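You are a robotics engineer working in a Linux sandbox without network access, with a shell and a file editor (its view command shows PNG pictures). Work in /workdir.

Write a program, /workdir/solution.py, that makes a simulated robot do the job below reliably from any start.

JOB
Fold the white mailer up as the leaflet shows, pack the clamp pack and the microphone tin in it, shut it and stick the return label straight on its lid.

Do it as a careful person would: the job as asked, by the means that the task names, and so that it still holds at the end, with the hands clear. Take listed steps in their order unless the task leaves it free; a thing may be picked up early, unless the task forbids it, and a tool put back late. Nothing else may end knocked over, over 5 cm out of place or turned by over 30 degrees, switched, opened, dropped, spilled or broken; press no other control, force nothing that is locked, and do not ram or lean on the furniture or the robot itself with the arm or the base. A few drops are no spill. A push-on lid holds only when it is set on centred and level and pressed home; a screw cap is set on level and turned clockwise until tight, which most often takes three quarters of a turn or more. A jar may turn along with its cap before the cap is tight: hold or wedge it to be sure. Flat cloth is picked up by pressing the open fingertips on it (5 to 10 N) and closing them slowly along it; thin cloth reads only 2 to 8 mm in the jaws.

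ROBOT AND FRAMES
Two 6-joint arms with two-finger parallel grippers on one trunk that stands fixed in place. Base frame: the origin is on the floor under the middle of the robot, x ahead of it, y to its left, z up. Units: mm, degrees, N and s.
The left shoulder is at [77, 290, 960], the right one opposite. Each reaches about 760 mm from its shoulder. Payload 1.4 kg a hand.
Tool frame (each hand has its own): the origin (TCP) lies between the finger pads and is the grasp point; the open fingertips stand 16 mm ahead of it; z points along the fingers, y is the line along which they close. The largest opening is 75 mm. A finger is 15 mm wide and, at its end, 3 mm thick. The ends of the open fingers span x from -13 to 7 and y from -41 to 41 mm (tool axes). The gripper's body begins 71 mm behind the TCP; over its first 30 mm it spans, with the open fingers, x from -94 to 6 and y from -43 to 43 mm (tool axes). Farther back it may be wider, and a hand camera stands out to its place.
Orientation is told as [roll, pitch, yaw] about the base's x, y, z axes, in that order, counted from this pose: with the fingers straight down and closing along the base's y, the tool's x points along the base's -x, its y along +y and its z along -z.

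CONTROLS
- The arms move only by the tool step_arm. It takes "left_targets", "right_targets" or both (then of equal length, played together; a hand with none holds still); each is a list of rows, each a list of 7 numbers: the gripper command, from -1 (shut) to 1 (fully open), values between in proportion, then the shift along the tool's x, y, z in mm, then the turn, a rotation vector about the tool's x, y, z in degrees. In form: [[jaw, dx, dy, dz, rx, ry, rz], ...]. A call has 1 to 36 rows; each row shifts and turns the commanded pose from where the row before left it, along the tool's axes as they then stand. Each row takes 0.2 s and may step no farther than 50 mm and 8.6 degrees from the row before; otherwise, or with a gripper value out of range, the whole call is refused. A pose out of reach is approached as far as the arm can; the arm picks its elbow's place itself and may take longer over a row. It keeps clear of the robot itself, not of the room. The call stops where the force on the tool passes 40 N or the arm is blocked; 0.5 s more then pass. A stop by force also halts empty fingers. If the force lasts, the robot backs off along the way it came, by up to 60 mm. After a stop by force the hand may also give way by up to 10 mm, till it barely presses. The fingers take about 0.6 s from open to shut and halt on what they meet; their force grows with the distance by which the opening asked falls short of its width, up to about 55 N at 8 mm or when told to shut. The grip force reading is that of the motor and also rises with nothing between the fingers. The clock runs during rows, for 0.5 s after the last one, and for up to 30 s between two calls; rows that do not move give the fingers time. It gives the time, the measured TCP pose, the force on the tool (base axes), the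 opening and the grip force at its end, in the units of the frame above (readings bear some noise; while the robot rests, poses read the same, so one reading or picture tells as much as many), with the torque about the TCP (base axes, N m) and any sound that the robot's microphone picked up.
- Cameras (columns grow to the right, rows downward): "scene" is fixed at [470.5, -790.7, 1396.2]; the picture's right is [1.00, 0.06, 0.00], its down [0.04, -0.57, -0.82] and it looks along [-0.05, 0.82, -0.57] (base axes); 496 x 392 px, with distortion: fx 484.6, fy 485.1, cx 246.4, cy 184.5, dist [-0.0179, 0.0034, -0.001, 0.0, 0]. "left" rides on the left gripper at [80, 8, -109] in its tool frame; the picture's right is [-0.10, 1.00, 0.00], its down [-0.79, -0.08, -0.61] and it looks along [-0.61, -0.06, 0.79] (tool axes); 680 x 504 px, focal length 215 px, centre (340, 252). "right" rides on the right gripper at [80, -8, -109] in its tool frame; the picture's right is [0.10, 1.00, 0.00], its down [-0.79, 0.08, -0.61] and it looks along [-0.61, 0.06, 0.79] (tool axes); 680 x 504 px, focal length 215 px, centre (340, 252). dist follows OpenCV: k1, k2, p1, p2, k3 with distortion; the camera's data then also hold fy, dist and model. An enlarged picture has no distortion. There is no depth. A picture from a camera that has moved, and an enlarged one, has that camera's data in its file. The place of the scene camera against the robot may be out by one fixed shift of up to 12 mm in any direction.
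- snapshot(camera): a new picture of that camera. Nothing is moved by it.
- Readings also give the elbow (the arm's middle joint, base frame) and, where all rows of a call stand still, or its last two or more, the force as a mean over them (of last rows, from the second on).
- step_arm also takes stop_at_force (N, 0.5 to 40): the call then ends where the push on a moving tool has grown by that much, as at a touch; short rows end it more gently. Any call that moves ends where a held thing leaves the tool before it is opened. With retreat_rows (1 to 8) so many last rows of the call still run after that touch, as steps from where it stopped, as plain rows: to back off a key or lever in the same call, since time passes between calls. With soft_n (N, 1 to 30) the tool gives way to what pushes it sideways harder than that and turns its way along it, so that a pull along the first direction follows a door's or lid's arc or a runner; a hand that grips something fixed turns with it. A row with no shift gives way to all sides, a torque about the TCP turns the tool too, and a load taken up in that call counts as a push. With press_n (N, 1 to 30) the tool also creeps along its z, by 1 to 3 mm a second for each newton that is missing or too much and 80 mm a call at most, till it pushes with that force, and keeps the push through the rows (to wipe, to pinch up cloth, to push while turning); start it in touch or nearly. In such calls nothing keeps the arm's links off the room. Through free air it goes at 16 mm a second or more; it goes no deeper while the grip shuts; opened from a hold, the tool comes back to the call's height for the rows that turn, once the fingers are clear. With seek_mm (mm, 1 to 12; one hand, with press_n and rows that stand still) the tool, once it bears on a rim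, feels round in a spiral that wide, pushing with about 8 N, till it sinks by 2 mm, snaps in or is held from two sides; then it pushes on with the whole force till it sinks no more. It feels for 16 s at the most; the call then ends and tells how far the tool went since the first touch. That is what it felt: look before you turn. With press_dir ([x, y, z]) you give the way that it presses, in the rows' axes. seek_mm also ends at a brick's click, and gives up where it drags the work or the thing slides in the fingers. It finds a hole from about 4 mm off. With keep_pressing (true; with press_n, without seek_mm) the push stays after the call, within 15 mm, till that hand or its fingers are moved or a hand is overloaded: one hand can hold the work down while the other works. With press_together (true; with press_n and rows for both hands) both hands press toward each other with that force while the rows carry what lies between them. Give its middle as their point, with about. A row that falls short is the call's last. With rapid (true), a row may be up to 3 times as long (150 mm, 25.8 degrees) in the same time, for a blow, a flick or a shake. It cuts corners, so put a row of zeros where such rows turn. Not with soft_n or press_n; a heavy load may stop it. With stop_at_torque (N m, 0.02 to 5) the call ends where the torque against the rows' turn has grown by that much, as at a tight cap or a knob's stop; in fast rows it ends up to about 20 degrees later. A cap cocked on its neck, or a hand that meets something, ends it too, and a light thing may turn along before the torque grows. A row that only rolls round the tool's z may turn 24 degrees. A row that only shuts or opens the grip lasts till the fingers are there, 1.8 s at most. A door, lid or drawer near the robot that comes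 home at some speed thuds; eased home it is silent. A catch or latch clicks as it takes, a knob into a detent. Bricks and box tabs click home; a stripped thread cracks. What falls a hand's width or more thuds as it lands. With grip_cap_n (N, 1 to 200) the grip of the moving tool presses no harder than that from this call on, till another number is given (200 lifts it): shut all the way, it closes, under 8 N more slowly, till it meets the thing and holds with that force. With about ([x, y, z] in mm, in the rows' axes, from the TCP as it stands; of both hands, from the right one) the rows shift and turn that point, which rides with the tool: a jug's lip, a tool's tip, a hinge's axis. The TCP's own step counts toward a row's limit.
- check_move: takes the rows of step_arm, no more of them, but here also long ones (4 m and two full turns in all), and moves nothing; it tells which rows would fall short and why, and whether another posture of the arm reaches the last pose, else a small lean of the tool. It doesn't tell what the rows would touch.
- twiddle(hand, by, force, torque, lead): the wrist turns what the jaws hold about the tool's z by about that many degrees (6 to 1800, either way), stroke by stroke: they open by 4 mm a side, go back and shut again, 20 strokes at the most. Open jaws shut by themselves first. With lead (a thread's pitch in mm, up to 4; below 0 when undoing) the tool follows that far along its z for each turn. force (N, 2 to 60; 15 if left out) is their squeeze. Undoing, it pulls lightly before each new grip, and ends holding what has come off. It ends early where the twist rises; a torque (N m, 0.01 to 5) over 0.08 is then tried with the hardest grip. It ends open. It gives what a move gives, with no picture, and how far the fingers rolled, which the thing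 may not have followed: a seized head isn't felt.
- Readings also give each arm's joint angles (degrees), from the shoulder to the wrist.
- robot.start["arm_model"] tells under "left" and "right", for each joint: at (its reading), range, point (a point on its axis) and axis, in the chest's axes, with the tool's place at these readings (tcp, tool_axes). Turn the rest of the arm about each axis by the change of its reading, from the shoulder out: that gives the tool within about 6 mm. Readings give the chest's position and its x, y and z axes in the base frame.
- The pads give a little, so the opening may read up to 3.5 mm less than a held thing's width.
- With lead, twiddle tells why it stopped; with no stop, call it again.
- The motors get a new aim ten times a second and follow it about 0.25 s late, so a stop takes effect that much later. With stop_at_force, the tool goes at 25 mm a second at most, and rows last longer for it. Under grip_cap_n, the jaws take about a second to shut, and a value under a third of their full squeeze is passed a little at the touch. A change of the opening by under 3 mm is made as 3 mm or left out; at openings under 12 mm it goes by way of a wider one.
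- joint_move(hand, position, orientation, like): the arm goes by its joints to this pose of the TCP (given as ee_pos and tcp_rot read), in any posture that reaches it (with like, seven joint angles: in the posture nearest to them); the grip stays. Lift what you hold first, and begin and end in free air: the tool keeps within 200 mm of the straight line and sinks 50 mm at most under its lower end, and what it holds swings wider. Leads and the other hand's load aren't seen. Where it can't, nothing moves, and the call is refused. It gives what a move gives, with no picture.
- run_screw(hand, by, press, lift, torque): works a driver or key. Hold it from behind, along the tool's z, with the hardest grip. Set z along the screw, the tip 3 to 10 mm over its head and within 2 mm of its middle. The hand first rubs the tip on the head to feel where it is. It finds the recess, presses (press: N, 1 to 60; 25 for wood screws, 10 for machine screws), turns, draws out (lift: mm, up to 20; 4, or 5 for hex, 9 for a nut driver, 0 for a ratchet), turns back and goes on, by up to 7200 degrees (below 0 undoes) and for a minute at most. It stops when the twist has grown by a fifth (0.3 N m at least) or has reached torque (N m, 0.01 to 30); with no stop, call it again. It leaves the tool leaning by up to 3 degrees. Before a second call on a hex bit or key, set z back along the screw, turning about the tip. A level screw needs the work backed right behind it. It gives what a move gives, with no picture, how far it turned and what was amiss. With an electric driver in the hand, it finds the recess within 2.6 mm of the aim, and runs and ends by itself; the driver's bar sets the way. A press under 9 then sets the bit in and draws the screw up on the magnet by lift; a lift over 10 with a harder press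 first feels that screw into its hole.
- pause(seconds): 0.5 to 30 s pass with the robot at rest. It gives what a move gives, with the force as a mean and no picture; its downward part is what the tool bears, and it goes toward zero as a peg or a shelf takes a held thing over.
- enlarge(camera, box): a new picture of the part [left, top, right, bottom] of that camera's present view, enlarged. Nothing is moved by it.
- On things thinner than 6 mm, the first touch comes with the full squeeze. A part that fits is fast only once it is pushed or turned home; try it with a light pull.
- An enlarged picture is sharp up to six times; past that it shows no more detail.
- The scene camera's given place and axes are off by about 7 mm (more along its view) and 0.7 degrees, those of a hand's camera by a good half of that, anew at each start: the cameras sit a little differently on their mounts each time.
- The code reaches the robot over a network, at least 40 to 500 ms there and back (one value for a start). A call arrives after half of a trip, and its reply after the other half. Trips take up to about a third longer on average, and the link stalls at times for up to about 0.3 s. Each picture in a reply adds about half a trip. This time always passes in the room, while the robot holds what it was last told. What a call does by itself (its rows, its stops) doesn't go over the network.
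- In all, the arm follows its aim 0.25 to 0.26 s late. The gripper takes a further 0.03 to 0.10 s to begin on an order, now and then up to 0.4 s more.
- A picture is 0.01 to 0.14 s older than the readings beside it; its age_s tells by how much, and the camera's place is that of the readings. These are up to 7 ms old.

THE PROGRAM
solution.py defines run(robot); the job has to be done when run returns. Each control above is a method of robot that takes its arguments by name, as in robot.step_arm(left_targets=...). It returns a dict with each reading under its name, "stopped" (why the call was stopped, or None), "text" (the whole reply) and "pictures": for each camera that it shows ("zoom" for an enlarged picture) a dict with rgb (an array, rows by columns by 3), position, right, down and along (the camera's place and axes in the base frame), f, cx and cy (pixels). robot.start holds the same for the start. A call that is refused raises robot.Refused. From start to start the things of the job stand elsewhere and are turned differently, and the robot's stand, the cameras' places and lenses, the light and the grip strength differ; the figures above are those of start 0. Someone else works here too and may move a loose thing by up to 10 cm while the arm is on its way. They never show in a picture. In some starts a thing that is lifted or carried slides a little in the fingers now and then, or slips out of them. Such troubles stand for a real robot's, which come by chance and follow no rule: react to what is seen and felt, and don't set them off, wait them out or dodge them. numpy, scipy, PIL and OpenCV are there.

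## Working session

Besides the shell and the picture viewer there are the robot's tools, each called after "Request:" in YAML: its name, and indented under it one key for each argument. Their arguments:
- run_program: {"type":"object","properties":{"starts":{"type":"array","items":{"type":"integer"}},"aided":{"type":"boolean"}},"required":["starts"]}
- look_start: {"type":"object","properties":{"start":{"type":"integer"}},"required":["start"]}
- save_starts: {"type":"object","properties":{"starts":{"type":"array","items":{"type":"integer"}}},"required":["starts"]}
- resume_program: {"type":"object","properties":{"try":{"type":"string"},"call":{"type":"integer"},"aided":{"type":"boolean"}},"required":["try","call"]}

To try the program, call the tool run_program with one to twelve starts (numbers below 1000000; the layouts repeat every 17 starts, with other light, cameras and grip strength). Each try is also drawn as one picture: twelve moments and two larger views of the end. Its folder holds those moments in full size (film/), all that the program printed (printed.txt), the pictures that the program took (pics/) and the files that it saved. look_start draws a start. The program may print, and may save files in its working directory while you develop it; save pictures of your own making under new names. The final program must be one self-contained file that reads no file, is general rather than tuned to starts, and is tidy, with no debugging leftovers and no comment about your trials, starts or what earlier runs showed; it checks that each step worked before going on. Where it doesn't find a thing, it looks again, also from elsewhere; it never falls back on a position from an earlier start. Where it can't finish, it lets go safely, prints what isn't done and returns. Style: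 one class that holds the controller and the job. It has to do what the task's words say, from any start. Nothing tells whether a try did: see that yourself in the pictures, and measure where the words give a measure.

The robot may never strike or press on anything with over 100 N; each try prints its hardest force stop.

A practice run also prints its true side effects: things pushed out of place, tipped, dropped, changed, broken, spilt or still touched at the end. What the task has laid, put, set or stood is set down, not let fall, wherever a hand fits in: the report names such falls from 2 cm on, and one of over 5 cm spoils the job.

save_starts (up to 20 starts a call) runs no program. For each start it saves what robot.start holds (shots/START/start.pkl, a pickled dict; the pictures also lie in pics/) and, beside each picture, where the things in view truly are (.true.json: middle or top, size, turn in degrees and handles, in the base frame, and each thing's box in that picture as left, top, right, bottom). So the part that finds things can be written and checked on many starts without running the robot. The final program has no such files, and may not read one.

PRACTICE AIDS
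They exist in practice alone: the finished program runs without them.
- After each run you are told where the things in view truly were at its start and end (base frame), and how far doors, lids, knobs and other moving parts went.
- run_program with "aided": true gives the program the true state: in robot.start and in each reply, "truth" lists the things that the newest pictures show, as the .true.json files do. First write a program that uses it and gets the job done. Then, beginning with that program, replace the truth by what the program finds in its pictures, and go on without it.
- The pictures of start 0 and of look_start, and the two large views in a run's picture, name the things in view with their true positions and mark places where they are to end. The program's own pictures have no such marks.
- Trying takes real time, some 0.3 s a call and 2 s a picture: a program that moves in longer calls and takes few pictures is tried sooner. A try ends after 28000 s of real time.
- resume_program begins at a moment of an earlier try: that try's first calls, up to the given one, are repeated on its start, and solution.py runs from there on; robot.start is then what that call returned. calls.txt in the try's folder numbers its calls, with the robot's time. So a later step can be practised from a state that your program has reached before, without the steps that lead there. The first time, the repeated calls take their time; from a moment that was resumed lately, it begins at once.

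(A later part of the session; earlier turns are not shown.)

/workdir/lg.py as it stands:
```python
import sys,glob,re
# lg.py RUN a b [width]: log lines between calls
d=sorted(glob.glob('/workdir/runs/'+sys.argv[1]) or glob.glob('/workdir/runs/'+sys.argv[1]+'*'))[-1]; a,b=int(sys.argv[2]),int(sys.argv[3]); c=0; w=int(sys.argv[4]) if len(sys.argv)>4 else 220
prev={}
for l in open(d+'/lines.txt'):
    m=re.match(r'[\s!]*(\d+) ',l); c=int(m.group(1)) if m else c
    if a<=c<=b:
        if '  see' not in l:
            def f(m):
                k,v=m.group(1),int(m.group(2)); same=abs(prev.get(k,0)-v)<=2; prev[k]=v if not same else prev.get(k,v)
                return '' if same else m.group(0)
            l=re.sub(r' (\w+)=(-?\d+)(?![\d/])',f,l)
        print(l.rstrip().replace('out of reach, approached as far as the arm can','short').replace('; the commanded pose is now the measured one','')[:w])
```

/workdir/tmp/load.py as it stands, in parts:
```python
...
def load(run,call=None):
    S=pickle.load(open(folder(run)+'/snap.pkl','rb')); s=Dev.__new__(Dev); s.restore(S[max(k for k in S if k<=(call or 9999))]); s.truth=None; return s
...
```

View /workdir/runs/083_start126/film.png

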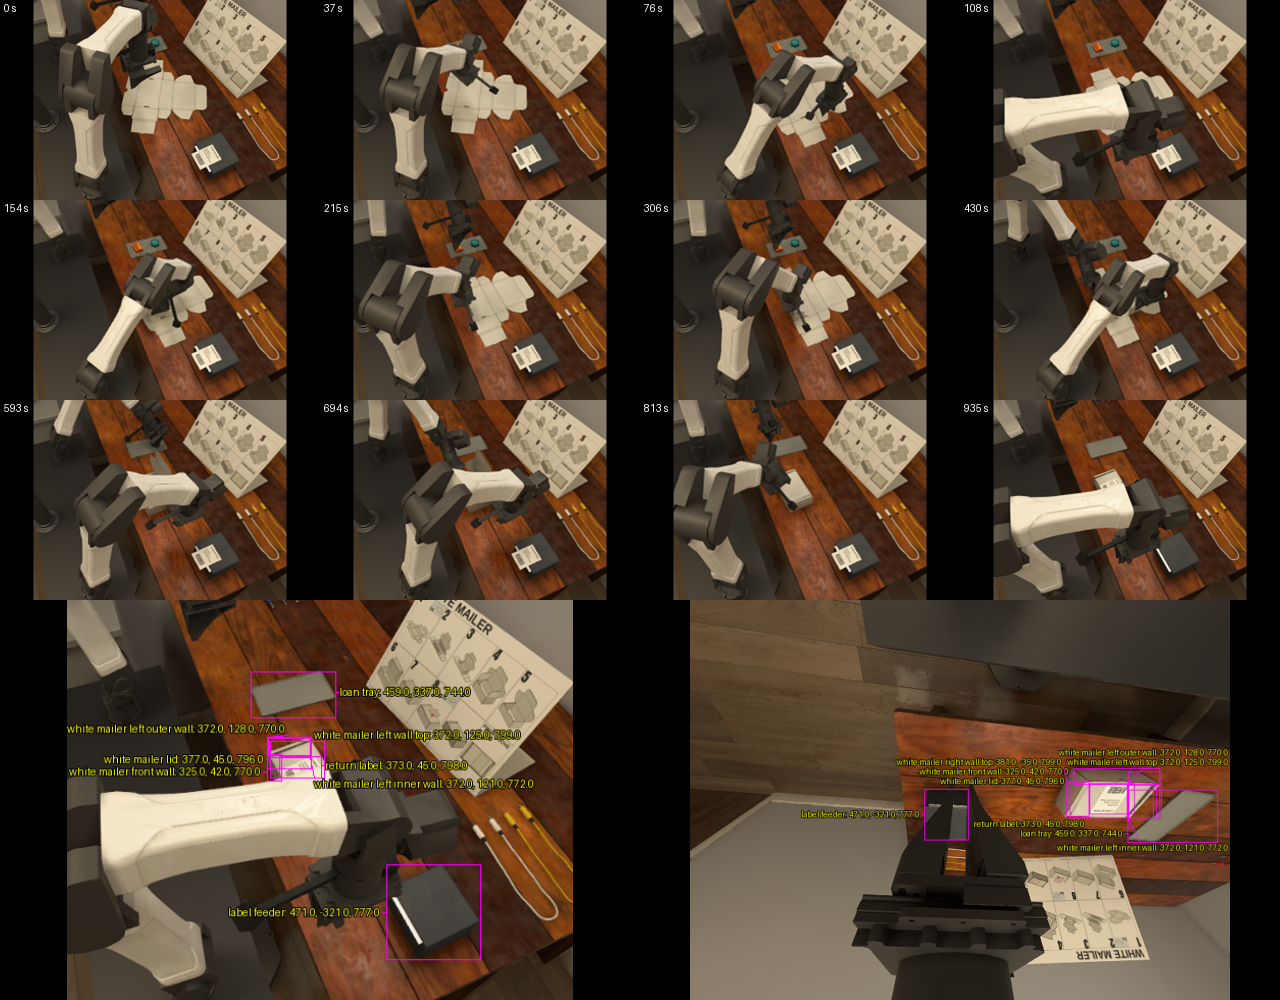

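```bash
cd /workdir && python3 lg.py 083_start119 505 545 200; echo; python3 lg.py 083_start126 505 560 200; echo; python3 lg.py 083_start121 590 710 200
```

```text
507   see q0.32 moved 2 err -1,-1,-0 flap=43
507 > flap @386,44,3 F=90 B=89 LFe=89 RFe=89 LBe=89 Lo=90 Lt=84 Li=95 Ri=97 Lw=92 |box -1,-1,1 y-0 t0
513 down R(34,-27,155) d(9,3,-2) r(1,-1,-0) F(3,2,6) w50 lid=8 flap=91 Rw=92 |box -1,-1,1 y-0 t0
516 corner R(24,-27,146) d(17,9,-1) r(1,-2,-0) F(-5,-3,3) w36 flap=108 Rt=82 |box -1,-1,1 y-0 t0
520   see q0.30 moved 4 err -1,2,-1 lid=9/9 flap=108/109
520 lid R(24,-23,146) d(16,8,-2) r(1,-2,-0) F(-4,-4,2) w36 RBe=90 Ro=90 |box -1,2,1 y-1 t0
522   see q0.36 moved 1 err -1,3,-1 lid=8/9 flap=139/135
522 lid R(20,-20,124) d(4,6,4) r(1,-1,0) F(4,1,3) w35 flap=135 |box -1,3,1 y-1 t0
524   see q0.35 moved 10 err -1,1,-2 lid=11/11 flap=143/142
524 lid R(20,-21,119) d(-4,5,3) r(1,1,0) F(3,1,2) w32 lid=11 flap=142 |box -1,1,1 y-2 t0
526   see q0.31 moved 20 err 1,1,-1 lid=7/8 flap=146/143
526 lid R(24,-22,113) d(-7,3,3) r(1,2,0) F(4,1,2) w33 lid=8 |box 1,1,1 y-1 t0
   poor fit 0.00
529   see q0.25 moved 34 err 1,2,-0 lid=-1/1 flap=147/146
529 lid R(33,-21,106) d(-2,5,6) r(1,1,-0) F(4,4,1) w32 lid=1 flap=146 |box 1,2,1 y-0 t0
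   poor fit 0.14
532   see q0.22 moved 33 err 4,-2,-0 lid=-3/-2 flap=151/147
532 lid R(39,-25,100) d(4,8,11) r(2,-1,-0) F(-3,-3,-1) w30 lid=-2 |box 4,-2,1 y-0 t0
   poor fit 0.11
535   see q0.28 moved 24 err 2,3,-1 lid=-5/-4 flap=148/146
535 lid R(39,-20,100) d(5,10,13) r(2,-1,-0) F(2,2,-1) w30 |box 2,3,1 y-1 t1
   poor fit -0.02
538   see q-0.02 moved 0 err -25,-9,0 lid=9/-4 flap=129/147
538 trouble in shut: the mailer does not look as it should L(99,221,135) d(3,-3,0) r(-0,0,0) F(-0,-0,0) w31 R(15,-23,99) d(9,13,15) r(3,-2,-0) F(3,2,-2) w30 |box -25,-9,-1 y0 t4
   ! 541 heard: thud, thud
   poor fit -0.31

512   see q0.28 moved 2 err -1,-2,1 flap=44
512 > flap @385,42,2 F=90 B=89 LFe=89 RFe=89 LBe=89 Lo=90 Lt=83 Li=97 Ri=98 Lw=89 |box -1,-2,1 y1 t0
519 down R(32,-24,147) d(10,-0,7) r(1,-3,-1) F(3,2,3) w50 flap=104 Rw=90 |box -1,-2,1 y1 t0
520 corner R(27,-22,144) d(-1,-2,2) r(-0,-0,-1) F(3,2,4) w35 lid=6 flap=112 Rt=82 |box -1,-2,1 y1 t0
524   see q0.31 moved 1 err -1,-1,-0 lid=6/6 flap=112/112
524 lid R(26,-22,144) d(-0,-1,2) r(0,-0,-1) F(3,1,4) w35 RBe=90 Ro=90 |box -1,-1,1 y-0 t0
526   see q0.37 moved 3 err -2,3,0 lid=14/12 flap=121/118
526 lid R(15,-18,134) d(-5,-2,-3) r(-1,0,-1) F(2,2,4) w35 lid=12 flap=118 |box -2,3,1 y0 t0
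528   see q0.33 moved 3 err -1,-0,-0 lid=25/23 flap=124/122
528 lid R(3,-20,123) d(-8,-3,-4) r(-0,1,-1) F(3,1,5) w35 lid=23 flap=122 |box -1,-0,1 y-0 t0
530   see q0.34 moved 1 err -0,0,-0 lid=43/38 flap=120/120
530 lid R(-11,-19,111) d(-6,-3,-4) r(-0,1,-1) F(1,0,5) w35 lid=38 |box -0,0,1 y-0 t0
532   see q0.33 moved 1 err -0,1,-0 lid=69/63 flap=103/110
532 lid R(-28,-21,84) d(3,-1,5) r(0,-1,-1) F(0,2,2) w35 lid=63 flap=110 |box -0,1,1 y-0 t0
533 taken L(5,42,81) d(1,-0,-2) r(-0,-0,1) F(-0,-0,4) w0 lid=67 flap=105 |box -0,1,1 y-0 t0
534 out R(-55,-50,145) d(-1,0,4) r(0,-0,-1) F(2,0,-1) w45 |box -0,1,1 y-0 t0
535 press L(-1,45,57) d(2,-3,4) r(-1,-0,1) F(2,-1,4) w0 lid=91 flap=88 |box -1,3,1 y1 t0
536 press L(-1,45,56) d(2,-3,5) r(-1,-0,1) F(1,1,8) w0 |box -1,3,1 y1 t0
537 press L(-2,46,55) d(3,-4,5) r(-2,-0,1) F(1,0,14) w0 |box -1,3,1 y1 t0
546   see q0.33 moved 4 err -0,-1,1 lid=92/91 flap=83/88
546 > lid @384,43,3 |box -0,-1,1 y1 t0
548   match return label 0.82 err [-5.2 -5.1  0.5] true yaw -91 tilt 0
   find return label 0.82 [ 432.  -330.   815.5] 0
   warmth -0.005221716 0.47404873
552   match return label 0.80 err [-8.3 -5.9  0.5] true yaw -91 tilt 0
   refind 0.80 [-3. -1.  0.] 1
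555 pinch R(5,-376,86) d(-11,0,-8) r(1,2,-0) F(-3,2,4) w0 |box -0,-1,1 y1 t0
560   match return label 0.40 err [ 1.8 -4.  -6.3] true yaw -151 tilt 77
   held 0.40 -70 41.99999999999954 -2.999999999999986 0

590   see q0.30 moved 3 err 2,1,-0 lid=9/9 flap=110/109
590 lid R(27,-23,146) d(10,4,-6) r(0,-2,-0) F(-3,-2,3) w35 B=91 lid=9 flap=109 RFe=90 RBe=90 Ro=90 Lt=82 Rt=81 Ri=98 Lw=91 Rw=91 |box 2,1,1 y-0 t0
592   see q0.27 moved 0 err 2,0,-0 lid=14/11 flap=134/134
592 lid R(19,-21,123) d(2,2,2) r(0,-1,-0) F(3,1,3) w35 F=90 flap=134 |box 2,0,1 y-0 t0
594   see q0.28 moved 3 err 1,-1,-1 lid=17/16 flap=139/139
594 lid R(15,-21,117) d(-6,1,-2) r(-0,1,0) F(4,2,5) w34 lid=16 flap=139 |box 1,-1,1 y-1 t0
596   see q0.29 moved 9 err 2,-0,-1 lid=22/20 flap=143/142
596 lid R(13,-21,111) d(-12,-0,-4) r(-0,2,0) F(3,2,3) w33 lid=20 flap=142 |box 2,-0,1 y-1 t0
   poor fit 0.01
599   see q0.20 moved 32 err 3,1,-1 lid=15/12 flap=144/144
599 lid R(24,-20,100) d(-9,-0,-1) r(-0,1,0) F(3,1,3) w32 lid=12 |box 3,1,1 y-1 t0
   poor fit 0.04
602   see q0.18 moved 28 err 4,-0,-1 lid=9/7 flap=149/145
602 lid R(32,-21,89) d(-6,1,2) r(0,1,0) F(3,2,1) w32 lid=7 flap=145 |box 4,-0,1 y-1 t0
604   see q0.21 moved 19 err 4,-1,1 lid=6/5 flap=145/144
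604 lid R(33,-22,88) d(-9,3,-1) r(1,1,-0) F(3,2,3) w33 |box 4,-1,2 y1 t0
606   see q0.21 moved 10 err 4,-0,0 lid=6/5 flap=146/144
606 lid R(32,-21,89) d(-18,2,-5) r(0,3,0) F(4,0,6) w33 |box 4,-0,1 y0 t0
   poor fit 0.05
609   see q0.05 moved 0 err -15,2,2 lid=20/6 flap=129/147
609 trouble in shut: the mailer does not look as it should L(83,213,132) d(-0,0,3) r(-0,-1,1) F(-1,0,-1) w30 R(13,-16,89) d(-18,-3,-9) r(-0,4,-0) F(3,1,5) w32 |box -15,2,1 y2 t0
623   see q0.27 moved 17 err 2,1,-1 lid=4/4 flap=87/87
623 > lid @269,41,1 lid=4 flap=87 LBe=89 Lo=90 Li=98 |box 2,1,1 y-1 t0
   poor fit 0.04
631   see q0.04 moved 0 err 2,1,-1
631 trouble in shut: the mailer does not look as it should L(-52,57,77) d(2,-0,-2) r(0,-1,1) F(-1,-0,2) w40 R(-3,-211,136) d(-1,0,-1) r(0,-0,-1) F(-1,0,1) w57 LFe=90 |box 2,1,1 y-1 t0
651   see q0.30 moved 5 err 1,1,-0 lid=4 flap=87
651 > lid @273,41,-2 |box 1,1,1 y-0 t0
   poor fit 0.11
659   see q0.11 moved 2 err 1,3,-0
662 gripped L(-54,41,38) d(2,0,-2) r(0,-1,1) F(1,1,3) w3 |box 1,3,1 y-0 t0
664 carried L(-54,41,38) d(8,0,1) r(0,-2,1) F(-2,1,1) w3 |box -2,1,2 y-1 t0
666   see q0.36 moved 3 err -2,-2,-0
672 down R(31,-27,143) d(4,3,8) r(1,-2,-0) F(3,2,2) w51 lid=9 flap=112 |box -1,-2,1 y-0 t0
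675 corner R(19,-26,145) d(6,9,8) r(2,-2,-0) F(-4,-4,-0) w34 flap=109 |box -2,-2,1 y-0 t0
679   see q0.31 moved 3 err 1,-0,-0 lid=8/8 flap=108/108
679 lid R(21,-24,145) d(6,9,8) r(2,-2,-0) F(-3,-4,-0) w34 |box 1,-0,1 y-0 t0
681   see q0.38 moved 2 err 1,2,-0 lid=18/17 flap=122/120
681 lid R(11,-20,133) d(1,6,6) r(1,-1,0) F(3,2,3) w34 lid=17 flap=120 |box 1,2,1 y-0 t0
683   see q0.30 moved 2 err 1,0,-1 lid=29/24 flap=125/125
683 lid R(3,-20,123) d(-4,5,3) r(1,-0,0) F(5,2,3) w34 lid=24 flap=125 |box 1,0,1 y-1 t0
685   see q0.32 moved 1 err 2,0,-1 lid=40/34 flap=125/125
685 lid R(-7,-20,113) d(-5,5,0) r(1,0,0) F(3,2,4) w35 lid=34 |box 2,0,1 y-1 t0
687   see q0.31 moved 0 err 2,0,-1 lid=57/51 flap=120/122
687 lid R(-20,-19,95) d(-2,4,2) r(1,-0,0) F(2,2,2) w36 lid=51 flap=122 |box 2,0,1 y-1 t0
689   see q0.42 moved 1 err 2,2,-1 lid=67/64 flap=120/121
689 lid R(-27,-18,80) d(3,4,-0) r(0,-2,0) F(0,-1,3) w37 lid=64 |box 2,2,1 y-1 t0
690 taken L(5,42,79) d(1,0,1) r(-0,-1,1) F(-0,-1,2) w0 lid=68 flap=117 |box 2,2,1 y-1 t0
692 out R(-62,-43,138) d(0,-3,0) r(-0,-1,-1) F(1,2,0) w46 flap=104 |box 2,2,1 y-1 t0
693 press L(1,43,57) d(1,-1,4) r(-0,-1,1) F(1,-0,5) w0 lid=91 flap=89 |box 2,2,1 y-1 t0
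694 press L(0,44,56) d(1,-2,5) r(-1,-1,1) F(1,-0,8) w0 |box 2,2,1 y-1 t0
695 press L(-0,44,55) d(2,-2,6) r(-1,-1,1) F(0,1,14) w0 |box 2,2,1 y-1 t0
704   see q0.33 moved 4 err 1,-3,-0 lid=69/69 flap=92/104
704 > lid @380,47,-1 lid=69 flap=104 |box 1,-3,1 y-0 t0
704 STOPPED the lid is not folded |box 1,-3,1 y-0 t0
```

```bash
cd /workdir && python3 lg.py 083_start123 0 200 170 | grep -v '^ *[0-9]* *see' | head -50; python3 lg.py 083_start123 470 530 190
```

```text
blank 0.7020123 [417. -54. 740.] -27.0
calibrated on 16 views to [1.5 1.7 1.8 1.9] [-1.2  0.  -0.1  2.3  1.2 -1.  -1.4 -1.1  0.7  0.   0.3  0.2  1.9 -0.5 -0.3 -1.   1.7  0.1  0.9 -2.1  0.8  0.5 -0.2  0.1]
gauge 1.1 [3.6 7.6]
target [378.  -8. 740.] from [422.6 -48.4 740. ] -21.92440378232097
 65 steered L(-153,125,-1) d(-2,-5,2) r(-1,0,-0) F(5,0,4) w0 R(49,-82,1) d(-3,3,0) r(0,0,0) F(5,1,5) w0  |box -48,23,2 y19 t0
 66 steered L(-154,125,-1) d(-4,-9,2) r(-1,1,0) F(5,1,4) w0 R(48,-82,1) d(-6,5,0) r(0,0,0) F(7,-0,5) w0  |box -49,23,2 y19 t0
blank 0.7800267 [369.  -6. 740.] -3.0000000000000004
target [378.  -8. 740.] from [371.3  -3.3 740. ] -1.9509266529639364
blank 0.7769681 [369.  -6. 740.] -3.0000000000000004
calibrated on 16 views to [1.5 1.9 2.  2.1] [-1.3  0.  -0.2  2.4  1.2 -1.1 -1.5 -1.   0.6  0.   0.2  0.2  2.  -0.4 -0.4 -1.   1.7  0.1  0.8 -2.   1.   0.5 -0.2  0.1]
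gauge 1.1 [2.9 6.9]
140 pinch 0.35 30N 12N R(-73,-62,-5) d(2,17,6) r(4,1,-0) F(0,-0,26) w74  |box 3,-1,1 y-0 t0
141 tilt 6N R(-58,-54,24) d(-3,9,5) r(2,2,-2) F(0,-1,29) w60 F=55 |box 4,-1,1 y-0 t0
   ! 142 stopped in row 2 (right hand): the force on the tool passed its limit at 40 N (the readings are from after the stop); the commande
142 trouble in prise_front: stopped in row 2 (right hand): the force on the tool passed its limit at 40 N (the readings are from after the stop) L(-132,330,242) d(0,0,0) 
153 > front @376,-3,-2 |box 1,-1,2 y-1 t0
167 sweep 138 3.1N lag -1 R(-30,-48,24) d(8,3,9) r(-0,-0,-1) F(-9,-2,5) w0 F=129 |box 4,1,1 y0 t0
168 flat 6 R(-27,-48,22) d(7,3,9) r(-0,-0,-1) F(-9,-1,7) w0 F=136 |box 4,1,1 y0 t0
169 flat 9 R(-25,-48,21) d(8,3,7) r(-0,-1,-1) F(-10,-1,13) w0 F=140 LFe=-11 RFe=-11 |box 4,1,1 y0 t0
170 flat 13 R(-24,-48,19) d(9,3,6) r(0,-1,-1) F(-11,-2,19) w0 F=144 LFe=-21 RFe=-21 |box 4,1,1 y0 t0
171 flat 16 R(-23,-49,17) d(9,4,5) r(1,-1,-1) F(-12,-3,25) w0 F=148 LFe=-30 RFe=-30 |box 4,1,1 y0 t0
172 flat 20 R(-20,-49,12) d(8,4,7) r(1,-2,-1) F(-11,-2,26) w0 F=160 LFe=-73 RFe=-73 |box 4,1,1 y0 t0
173 flat 23 R(-22,-52,7) d(13,7,5) r(1,-3,-1) F(-10,-2,36) w0 LFe=-78 RFe=-78 |box 4,1,1 y0 t0
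   ! 174 stopped in row 2 (right hand): the force on the tool passed its limit at 44 N (the readings are from after the stop); the commande
174 trouble in raise_front: stopped in row 2 (right hand): the force on the tool passed its limit at 44 N (the readings are from after the stop) L(26,45,6) d(0,0,0) r(0,0
186 > front @401,-4,5 F=90 LFe=-39 RFe=-39 |box 1,-2,2 y0 t0
191 gripped L(-54,53,27) d(3,-5,3) r(-2,-0,0) F(1,1,1) w2 |box -1,0,2 y0 t0
193 carried L(-54,53,28) d(-8,1,-1) r(-1,1,0) F(4,-1,3) w2 |box 1,0,3 y0 t1
470 carried R(-55,-42,37) d(1,1,-0) r(0,-0,-1) F(1,-0,1) w3 F=90 B=90 LFe=89 RFe=89 RBe=89 Ro=90 Rt=83 Li=97 Ri=96 |box -1,-3,2 y0 t0
472   see q0.25 moved 4 err 2,-5,-0
478 gripped L(48,104,100) d(4,-12,13) r(-0,2,-0) F(0,0,1) w2 LBe=90 Lo=90 Lt=83 |box 0,-5,2 y-0 t0
479 bent L(18,66,102) d(13,1,11) r(0,0,4) F(-2,-1,4) w2 Lw=97 |box 1,-5,1 y-0 t0
   poor fit 0.16
487   see q0.16 moved 2 err 2,-6,-1 Lw=48
487 > left wing @382,44,1 |box 2,-6,1 y-1 t0
493 pushed L(38,65,92) d(5,-20,18) r(-2,1,-1) F(1,5,1) w34 |box 3,-7,2 y-2 t0
494 flat L(36,56,87) d(12,-22,23) r(-2,-1,-1) F(-2,3,1) w0 lid=-2 Lw=116 |box 4,-8,1 y-3 t0
   poor fit 0.17
501   see q0.17 moved 3 err 3,-5,-1 Lw=58
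501 > left wing @383,42,-1 |box 3,-5,1 y-1 t0
507 pushed L(40,63,93) d(3,-18,17) r(-1,1,-1) F(2,5,-0) w34 Lw=49 |box 6,-9,2 y-3 t0
508 flat L(54,59,92) d(-6,-25,18) r(-2,3,-2) F(-0,4,1) w2 lid=2 Lw=5 |box 4,-9,2 y-2 t0
   poor fit 0.16
515   see q0.16 moved 2 err 3,-8,-1 Lw=28
515 > left wing @382,44,-0 |box 3,-8,1 y-1 t0
521 pushed L(35,51,101) d(8,-6,9) r(1,2,1) F(2,1,2) w34 Lw=28 |box 3,-8,2 y-1 t0
522 flat L(48,47,102) d(-0,-13,8) r(0,4,-0) F(-1,3,1) w2 Lw=4 |box 2,-7,2 y-1 t0
   poor fit 0.15
529   see q0.15 moved 7 err 3,-13,-0 Lw=27
529 > left wing @380,50,0 |box 3,-13,1 y-0 t0
```

```bash
cd /workdir && for k in 119 121 123 126 129; do echo == $k; grep -E 'calibrated|gauge|target' runs/083_start$k/lines.txt | cut -c1-260; grep -oE 'err -?[0-9]+,-?[0-9]+,-?[0-9]+' runs/083_start$k/lines.txt | cut -c5- | awk -F, '{printf "%s,%s ",$1,$2}'; echo; done; cat hs.py show.py
```

```text
== 119
calibrated on 16 views to [1.5 1.6 1.7 2. ] [  0.9  -0.4  -0.2   0.7   0.3   0.    9.3   0.8 -11.4  -0.2  -0.   -0.   -0.9  -0.3  -0.    2.4   0.1  -2.    3.7  -3.7  -4.3   0.2  -0.1  -0.2]
gauge -0.9 [-1.9 -5.5]
target [378.  -8. 740.] from [430.1 -12.5 740. ] -31.88502028726285
target [378.  -8. 740.] from [366.  -10.9 740. ] -1.1467870195643401
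calibrated on 16 views to [1.7 1.9 1.9 1.9] [  1.   -0.   -0.7   0.9   0.4   0.1   9.3   0.9 -11.8  -0.2  -0.   -0.   -1.1  -0.2  -0.1   2.5   0.1  -2.2   3.5  -3.4  -4.    0.3  -0.1  -0.2]
gauge -1.3 [-0.8 -5.2]
0,1 2,1 2,1 2,-2 1,1 3,2 0,1 2,2 1,1 0,1 2,-0 0,-1 1,-1 1,0 1,1 2,0 1,1 1,1 1,0 2,1 1,-1 0,-1 -0,2 0,0 0,1 1,-0 -1,-4 1,-2 1,-1 0,-1 0,-0 2,-3 1,0 0,-0 0,-0 2,-0 0,-2 0,-2 -1,-1 -1,2 -1,3 -1,1 1,1 1,2 4,-2 2,3 -25,-9 39,-70 
== 121
calibrated on 16 views to [1.7 1.8 1.8 2. ] [ 0.8 -0.5  0.3  1.7  1.3  1.9  2.9  0.  -3.8  0.2  0.4 -0.3 -0.3  0.1 -0.4  3.5  0.9 -2.2  0.2  1.9  5.6 -0.2  0.3 -0.4]
gauge -0.6 [-6.5 -3.3]
target [369.   4. 740.] from [442.5  66.7 740. ] 50.36450473132111
target [369.   4. 740.] from [371.1   1.6 740. ] -0.7869227185664041
calibrated on 16 views to [1.7 1.7 2.  2.1] [ 0.9 -0.3  0.   1.7  1.4  1.9  2.7  0.  -3.3  0.3  0.5 -0.3 -0.4  0.3 -0.9  3.8  1.  -2.3  0.2  2.1  6.  -0.2  0.2 -0.4]
gauge -0.8 [-5.1 -2.8]
1,-1 1,1 1,1 3,-2 2,1 3,3 1,1 3,2 1,1 1,-0 3,-1 3,-1 3,1 2,-1 2,0 1,1 3,2 1,-0 0,2 2,1 4,1 1,1 3,1 1,1 3,2 1,1 0,2 1,2 2,-1 2,-1 0,3 2,-2 2,2 2,-4 -1,-4 0,-1 2,1 1,0 2,1 2,-3 3,1 2,2 1,2 2,2 1,-2 1,-1 -1,-2 2,1 2,0 1,-1 2,-0 3,1 4,-0 4,-1 4,-0 -15,2 2,1 2,1 1,1 1,3 -2,-2 1,-0 1,2 1,0 2,0 2,0 2,2 1,-3 
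== 123
calibrated on 16 views to [1.5 1.7 1.8 1.9] [-1.2  0.  -0.1  2.3  1.2 -1.  -1.4 -1.1  0.7  0.   0.3  0.2  1.9 -0.5 -0.3 -1.   1.7  0.1  0.9 -2.1  0.8  0.5 -0.2  0.1]
gauge 1.1 [3.6 7.6]
target [378.  -8. 740.] from [422.6 -48.4 740. ] -21.92440378232097
target [378.  -8. 740.] from [371.3  -3.3 740. ] -1.9509266529639364
calibrated on 16 views to [1.5 1.9 2.  2.1] [-1.3  0.  -0.2  2.4  1.2 -1.1 -1.5 -1.   0.6  0.   0.2  0.2  2.  -0.4 -0.4 -1.   1.7  0.1  0.8 -2.   1.   0.5 -0.2  0.1]
gauge 1.1 [2.9 6.9]
1,-0 4,-2 4,-2 1,-1 1,-1 2,2 1,-2 2,0 1,-1 1,0 1,-2 2,-1 2,-3 1,-4 2,-4 1,-2 2,-0 1,0 0,2 1,-2 2,1 1,-1 1,-1 2,1 1,-0 0,-4 -0,-3 -1,1 0,-4 -1,-0 1,-1 -1,-5 0,-2 0,-2 0,-2 -0,-2 2,-3 2,-5 2,-6 3,-5 3,-8 3,-13 3,-13 3,-2 1,-8 
== 126
calibrated on 16 views to [1.5 1.8 2.  2.8] [ 0.3 -0.7 -0.1 -0.9  0.3  0.7 -0.7  2.5  1.5  0.1 -0.2 -0.2 -0.9 -0.1 -0.1  0.1 -0.8 -1.9  0.3 -0.3  4.9  0.   0.3 -0.3]
gauge -0.5 [ 8.4 -2.2]
target [378.  -8. 740.] from [372.4  55.8 740. ] -29.528599771357037
target [378.  -8. 740.] from [374.3 -10.7 740. ] 0.006577495050204364
calibrated on 16 views to [1.8 1.8 1.9 1.9] [ 0.4 -0.6 -0.2 -0.9  0.4  0.8 -0.8  2.6  1.6  0.1 -0.2 -0.2 -0.9 -0.1 -0.2  0.2 -0.8 -2.   0.  -0.2  5.   0.   0.3 -0.3]
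gauge -0.1 [ 7.4 -2.6]
1,1 5,0 5,1 2,-3 1,0 2,1 1,-0 1,1 3,1 1,-0 2,-1 1,-1 1,-1 1,-3 1,-1 1,0 1,1 2,1 2,1 3,-1 2,1 -0,-2 0,-1 -2,2 1,-1 1,1 1,-1 -2,-3 1,-1 0,-1 0,-1 0,-1 1,-3 1,-2 1,2 0,2 1,0 0,0 -0,-2 -0,-2 -1,-2 -1,-1 -2,3 -1,-0 -0,0 -0,1 -0,-1 -2,5 0,0 1,0 
== 129
calibrated on 16 views to [1.6 1.7 1.7 2.1] [ 0.5 -0.9  0.5  0.1  0.4 -0.1 -4.3 -2.1  2.3 -0.3  0.1  0.1 -1.7 -0.2  0.6  2.2 -1.3  4.4  7.1  5.6 -7.1  0.3  0.3  0.2]
gauge -0.3 [-0.5 -0.3]
target [336. -20. 740.] from [248.5  95.7 740. ] -15.343383068514642
target [336. -20. 740.] from [241.4  96.  740. ] -15.261506351081024
target [336. -20. 740.] from [238.3  95.8 740. ] -14.98152741651571
target [336. -20. 740.] from [336.5 -23.5 740. ] -2.17082077022037
calibrated on 16 views to [1.7 1.8 1.8 2.1] [ 0.7 -0.8  0.5  0.2  0.5 -0.  -4.4 -2.1  2.6 -0.3  0.1  0.1 -1.8 -0.3  0.6  2.2 -1.3  4.5  7.   5.3 -7.3  0.2  0.4  0.2]
gauge -1.3 [-1.7 -2.7]
2,1 4,1 2,1 4,1 2,1 4,2 4,2 3,-1 3,1 2,-1 2,0 1,1 3,-0 2,1 3,-2 2,-2 2,-2 1,-1 1,-0 1,-1 2,-0 3,-0 3,-1 3,-2 3,-0 4,-1 4,-1 1,-1 -1,4 1,-0 -2,4 -1,-1 0,-1 -2,-3 1,-2 -3,-6 1,-0 -1,-2 2,-0 1,-2 3,1 2,-2 -0,-2 1,1 2,1 
import sys,glob,pickle,zlib,numpy as np
# hs.py RUN a b : tip, goal per move
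G={}; exec(''.join(open('/workdir/dev/'+f).read() for f in ('core.py','see.py','fit.py','things.py','fold.py','job.py')),G); J=G['MailerJob']; turn_of=G['turn_of']
d=sorted(glob.glob('/workdir/runs/'+sys.argv[1]))[-1]; S=pickle.load(open(d+'/snap.pkl','rb')); f=lambda a:','.join('%.0f'%x for x in a); last={}
for c in sorted(S):
    if int(sys.argv[2])<=c<=int(sys.argv[3]):
        s=J.__new__(J); s.__dict__.update(pickle.loads(zlib.decompress(S[c][0]))); o=''
        for h in ('left','right'):
            t=s.local(s.tip(h)[0]); x=f"{h[0].upper()}({f(t)}) d({f(s.local(s.goal[h][0])-t)}) F({f(s.box_R.T@np.array(s.state[h+'_ft_force']))}) w{s.width(h):.0f}"
            if h not in last or np.abs(last[h]-t).max()>2: o+=' '+x; last[h]=t
        if o: print(c,o,'@',f(s.box_p[:2]),'%.0f'%turn_of(s.box_R)[2])
import sys,glob,pickle,cv2,numpy as np
# show.py run a-b[,c-d] [cams lrs] [cols]: montage of the logged pictures with calls in these ranges
d=sorted(glob.glob('/workdir/runs/'+sys.argv[1]) or glob.glob('/workdir/runs/'+sys.argv[1].strip('-')+'*'))[-1]
L=pickle.load(open(d+'/log.pkl','rb'))[0]; cams=sys.argv[3] if len(sys.argv)>3 else 'lrs'
rg=[[int(x) for x in r.split('-')] for r in sys.argv[2].split(',')]
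sel=[i for i,p in enumerate(L) if any(r[0]<=p['call']<=r[-1] for r in rg) and p['cam'][0] in cams]
n=len(sel); cols=int(sys.argv[4]) if len(sys.argv)>4 else (3 if n<=9 else 4 if n<=16 else 5); w=min(520,1560//cols); h=int(w*0.75)
ims=[]
for i in sel:
    im=cv2.resize(cv2.imdecode(L[i]['pic']['jpg'],1),(w,h),interpolation=cv2.INTER_AREA); im=(255*(im/255.)**0.8).astype(np.uint8)
    cv2.putText(im,f"c{L[i]['call']} {L[i]['cam'][0]} {L[i]['tag'][-22:]}",(5,16),0,0.5,(0,255,0),2); ims.append(im)
while len(ims)%cols and n>cols: ims.append(np.zeros_like(ims[0]))
cv2.imwrite('/workdir/tmp/a.jpg',np.vstack([np.hstack(ims[k:k+cols]) for k in range(0,len(ims),cols)])); print(d,n)
```

```bash
cd /workdir && for k in 119 121 126; do echo == $k; awk '/packed microphone/{f=1} /> flap/{f=0} f' runs/083_start$k/lines.txt | grep -E 'gripped|bent|pushed|flat' | sed -E 's/ (F|B|LFe|RFe|LBe|RBe|Lo|Ro|Lt|Rt|Li|Ri)=[0-9-]+//g' | cut -c1-130; done; python3 hs.py 083_start123 470 495; python3 show.py 083_start123 484-487,499-501,527-529 lr
```

```text
== 119
425 gripped R(-54,-42,42) d(2,1,-6) r(-0,0,-0) F(1,0,2) w2 Rw=1 |box 1,-3,2 y-0 t1
431 gripped L(51,96,116) d(0,-4,-3) r(0,1,-0) F(-0,1,2) w2 lid=1 |box 1,-3,1 y-0 t0
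432 bent L(29,66,117) d(3,1,-4) r(-0,0,1) F(-2,2,2) w2 lid=2 Lw=100 |box 1,-3,1 y-0 t0
445 pushed L(38,44,113) d(5,1,-3) r(0,-0,1) F(-3,2,0) w34 lid=-2 Lw=135 |box 1,0,2 y-0 t0
446 flat L(47,41,113) d(1,-7,-3) r(0,0,-0) F(-0,5,3) w6 lid=1 Lw=172 |box 0,0,1 y-0 t0
465 gripped L(-52,42,40) d(-0,-1,-4) r(1,0,0) F(0,1,2) w2 Lw=92 |box 3,1,2 y-1 t0
471 gripped R(51,-92,118) d(1,0,-5) r(-0,1,-0) F(-0,-2,0) w2 lid=1 Lw=92 |box 3,1,2 y0 t0
472 bent R(31,-67,121) d(1,-0,-8) r(-1,1,-1) F(-0,-2,1) w2 Rw=100 |box 3,1,1 y0 t0
484 pushed R(39,-44,117) d(4,-1,-7) r(-0,1,-1) F(0,-1,1) w34 lid=-2 Rw=136 |box 0,-2,2 y-0 t0
485 flat R(46,-39,116) d(2,5,-6) r(-1,1,-0) F(-1,-5,2) w7 lid=1 Rw=172 |box 0,-2,2 y-0 t0
498 gripped R(49,-48,175) d(3,2,-0) r(-0,-0,-0) F(1,0,1) w2 lid=1 flap=-1 Lw=92 Rw=92 |box 0,-2,2 y-0 t0
499 bent R(55,-49,162) d(3,3,-3) r(-1,-0,-0) F(-1,-1,3) w2 lid=-7 flap=89 Lw=92 Rw=92 |box 1,-1,2 y1 t0
== 121
498 gripped R(-53,-41,39) d(1,0,-3) r(-0,-0,-0) F(-0,-1,1) w3 Rw=1 |box 1,-3,1 y-0 t0
503 gripped L(52,92,115) d(-1,0,-2) r(0,-0,1) F(-0,1,2) w2 Lw=-1 |box 1,-3,1 y-0 t0
504 bent L(32,66,117) d(-1,2,-4) r(0,0,1) F(-2,2,3) w2 lid=1 Lw=100 |box 2,-4,1 y-0 t0
516 pushed L(40,41,110) d(3,4,-0) r(0,-1,1) F(-1,1,1) w34 lid=-2 Lw=137 |box 3,1,2 y0 t0
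517 flat L(48,36,110) d(-0,-2,0) r(0,-0,0) F(-2,3,2) w7 Lw=172 |box 3,1,2 y0 t0
535 gripped L(-53,39,38) d(1,2,-2) r(1,-1,1) F(1,1,1) w3 Lw=91 |box 1,2,2 y-0 t0
541 gripped R(51,-92,117) d(0,-0,-4) r(-0,-0,-0) F(0,-0,1) w2 Lw=91 |box 1,2,1 y-0 t0
542 bent R(32,-67,119) d(-1,-1,-6) r(-0,0,-1) F(0,-3,1) w2 Rw=100 |box 1,2,1 y-0 t0
554 pushed R(41,-42,115) d(2,-3,-5) r(-0,-0,-1) F(0,-2,2) w34 lid=-3 Rw=140 |box 1,-1,1 y-0 t0
555 flat R(47,-38,114) d(1,4,-4) r(-0,-0,-0) F(-3,-3,2) w7 Rw=172 |box 1,-1,1 y-0 t0
567 gripped R(50,-46,178) d(2,-0,-3) r(-0,-1,-0) F(0,-0,1) w2 Lw=91 Rw=91 |box -0,-2,1 y-1 t0
568 bent R(56,-46,161) d(1,0,-2) r(-1,-1,0) F(-1,-1,2) w2 lid=-9 flap=91 Rw=91 |box 1,-1,1 y0 t0
== 126
429 gripped R(-51,-39,40) d(-0,-2,-3) r(-1,0,-1) F(0,-0,2) w2 lid=-1 Rw=1 |box 1,-3,2 y1 t0
438 gripped L(52,91,117) d(-1,1,-4) r(-0,0,1) F(-1,1,1) w2 lid=1 Lw=-1 |box 1,-1,1 y0 t0
439 bent L(33,68,118) d(-1,-0,-5) r(-0,1,1) F(-2,4,2) w2 lid=1 Lw=100 |box 1,-1,1 y0 t0
451 pushed L(40,42,113) d(3,3,-3) r(-0,-0,1) F(-1,2,1) w34 lid=-2 Lw=138 |box 1,2,1 y0 t0
452 flat L(47,36,111) d(1,-2,-1) r(-0,0,1) F(-2,1,2) w8 lid=1 Lw=172 |box -0,2,2 y0 t0
471 gripped L(-52,41,39) d(1,0,-3) r(0,-0,1) F(-1,1,2) w2 Lw=89 |box 0,0,1 y0 t0
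477 gripped R(51,-90,116) d(0,-2,-3) r(-0,-0,-1) F(-3,-2,1) w2 Lw=89 Rw=-1 |box 0,-1,1 y0 t0
478 bent R(34,-69,119) d(-2,2,-6) r(-0,1,-1) F(-3,-6,3) w2 lid=1 Rw=100 |box 0,0,1 y0 t0
490 pushed R(40,-40,114) d(3,-5,-4) r(-0,-0,-1) F(-1,-2,1) w34 lid=-2 Rw=139 |box -0,-2,1 y0 t0
491 flat R(48,-36,114) d(-0,2,-4) r(-0,0,-1) F(-2,-3,1) w7 Rw=172 |box -0,-2,1 y0 t0
503 gripped R(53,-44,180) d(-2,-2,-5) r(-0,0,-0) F(3,-1,3) w2 Lw=89 Rw=90 |box -0,-2,1 y1 t0
504 bent R(58,-45,160) d(-0,-1,-1) r(-1,-1,-0) F(-1,-1,3) w2 lid=-10 flap=92 Lw=89 Rw=90 |box 1,-2,1 y1 t0
470  L(-27,219,116) d(15,-12,19) F(-3,0,-0) w58 R(-55,-42,37) d(1,1,-0) F(1,-0,1) w3 @ 386,41 0
471  L(-24,221,117) d(14,-11,18) F(-3,-2,-0) w58 @ 386,41 0
472  L(-18,219,117) d(14,-11,18) F(-3,-1,-0) w58 R(-51,-43,37) d(1,1,-0) F(1,0,1) w3 @ 383,43 0
474  L(-22,220,117) d(12,-10,18) F(2,1,-0) w58 @ 383,43 0
475  L(42,124,139) d(10,-12,14) F(3,2,1) w50 @ 383,43 0
476  L(50,111,151) d(11,-12,16) F(-3,-0,0) w50 @ 383,43 0
477  L(42,104,101) d(9,-12,12) F(0,1,1) w50 @ 383,43 0
478  L(48,104,100) d(4,-12,13) F(0,0,1) w2 @ 383,43 0
479  L(18,66,102) d(13,1,11) F(-2,-1,4) w2 @ 383,43 0
480  L(26,93,101) d(9,-9,12) F(-5,1,3) w2 @ 383,43 0
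482  L(-4,115,161) d(13,-9,24) F(-1,-1,-1) w30 @ 383,43 0
483  L(-22,221,117) d(12,-11,18) F(2,-0,-0) w30 @ 383,43 0
487  R(-51,-46,35) d(1,4,1) F(0,-2,8) w3 @ 382,44 1
490  L(38,133,99) d(10,-13,11) F(-0,0,2) w44 @ 382,44 1
491  L(43,119,106) d(15,-11,15) F(-3,-0,-0) w44 @ 382,44 1
492  L(50,119,110) d(13,-10,15) F(-3,0,0) w44 @ 382,44 1
493  L(38,65,92) d(5,-20,18) F(1,5,1) w34 @ 382,44 1
494  L(36,56,87) d(12,-22,23) F(-2,3,1) w0 @ 382,44 1
495  L(29,128,88) d(16,-8,22) F(1,-1,-1) w32 @ 382,44 1
/workdir/runs/083_start123 7
```

View /workdir/tmp/a.jpg

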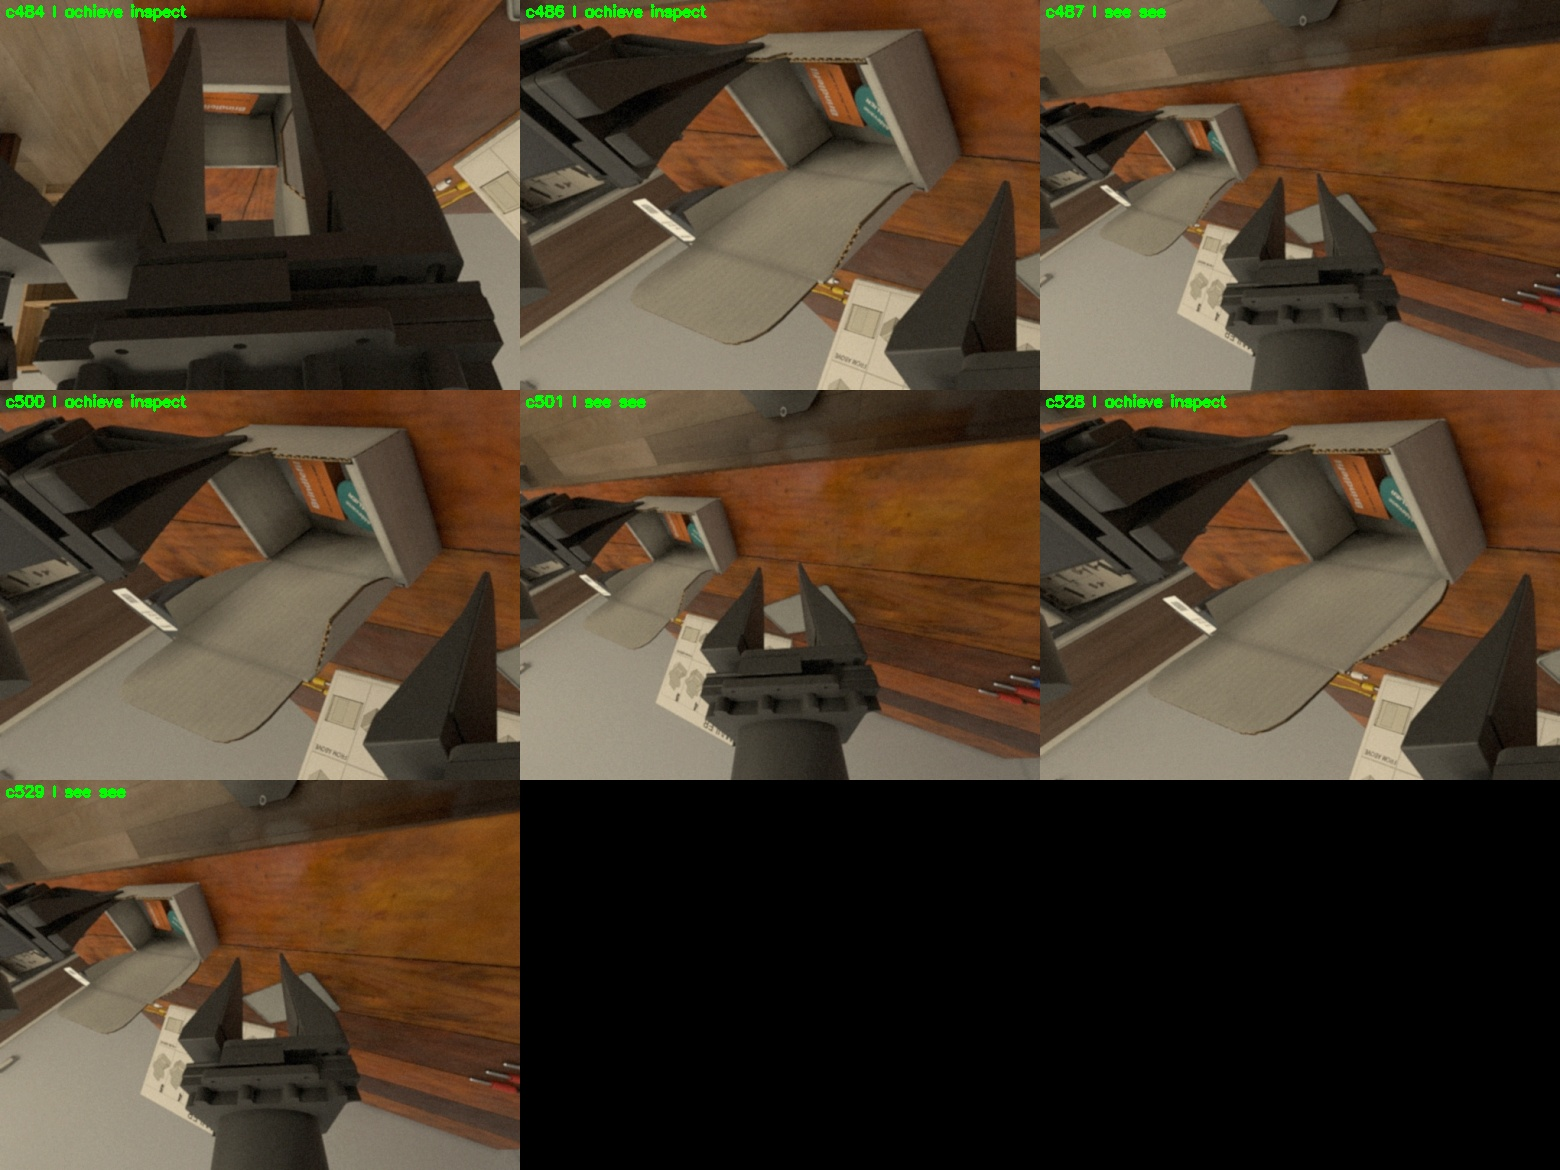

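```bash
cd /workdir && cat > tmp/drift.py <<'E'
import sys,pickle,numpy as np,glob
from scipy.spatial.transform import Rotation
d=sorted(glob.glob('/workdir/runs/'+sys.argv[1]))[-1]; H,_=pickle.load(open(d+'/hist.pkl','rb')); h=sys.argv[2]; a,b=map(int,sys.argv[3:5])
last=None
for e in H:
    if a<=e['call']<=b and np.abs(e['goal'][h][2]).max()<0.01 and e['goal'][h][0][2]>850:
        s=e['state']; dp=e['cmd'][h][0]-s[h+'_ee_pos']; R=Rotation.from_euler('xyz',s[h+'_tcp_rot'],degrees=True).as_matrix()@np.diag([-1,1,-1.])
        if last is None or np.abs(dp-last).max()>float(sys.argv[5]): print(e['call'],dp.round(0),Rotation.from_matrix(e['cmd'][h][1]@R.T).as_rotvec(degrees=True).round(1)); last=dp
E
python3 tmp/drift.py 083_start123 left 100 480 5; grep '!' runs/083_start123/lines.txt | cut -c1-200
```

```text
107 [1. 2. 5.] [ 0.3 -0.4  0. ]
148 [ 1. -0. -1.] [-0.2  0.3  0.5]
176 [ 9. -2. 13.] [-2.9 -2.1 -0.2]
179 [ 5.  2. -0.] [-1.9 -1.2 -0.1]
295 [ 8. -2. 11.] [-2.7 -1.7 -0.1]
296 [ 4. -0.  3.] [-1.9 -1.5 -0. ]
318 [ 8. -2.  9.] [-3.1 -1.8 -0.1]
319 [6. 3. 0.] [-1.8 -1.1  0.2]
349 [ 9. -1.  9.] [-2.7 -1.4 -0.1]
350 [ 6.  2. -1.] [-1.5 -1.1  0.1]
373 [-0. -0.  1.] [-0.3 -1.2 -0.2]
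436 [ 11. -15.  23.] [-0.9 -0.8  0.3]
437 [11. -8. 17.] [-0.4 -0.  -0.3]
460 [ 12. -12.  23.] [-0.5 -1.   0.2]
471 [ 13. -11.  18.] [-0.4  0.   0.1]
477 [  9. -12.  12.] [ 0.1  0.7 -0.2]
478 [  4. -12.  13.] [-0.1  2.2 -0.1]
479 [13.  1. 11.] [0.2 0.2 3.6]
480 [ 9. -9. 13.] [0.2 1.3 0.3]
   ! 142 stopped in row 2 (right hand): the force on the tool passed its limit at 40 N (the readings are from after the stop); the commande
   ! 174 stopped in row 2 (right hand): the force on the tool passed its limit at 44 N (the readings are from after the stop); the commande
   ! 367 heard: click
   ! 367 stopped in row 13 (left hand): the held thing left the tool; the commanded pose is now the measured one
   ! 400 heard: click
   ! 434 left hand out of reach, approached as far as the arm can: row 1 (row 1: the arm can't take that pose from this posture; short by 0
```

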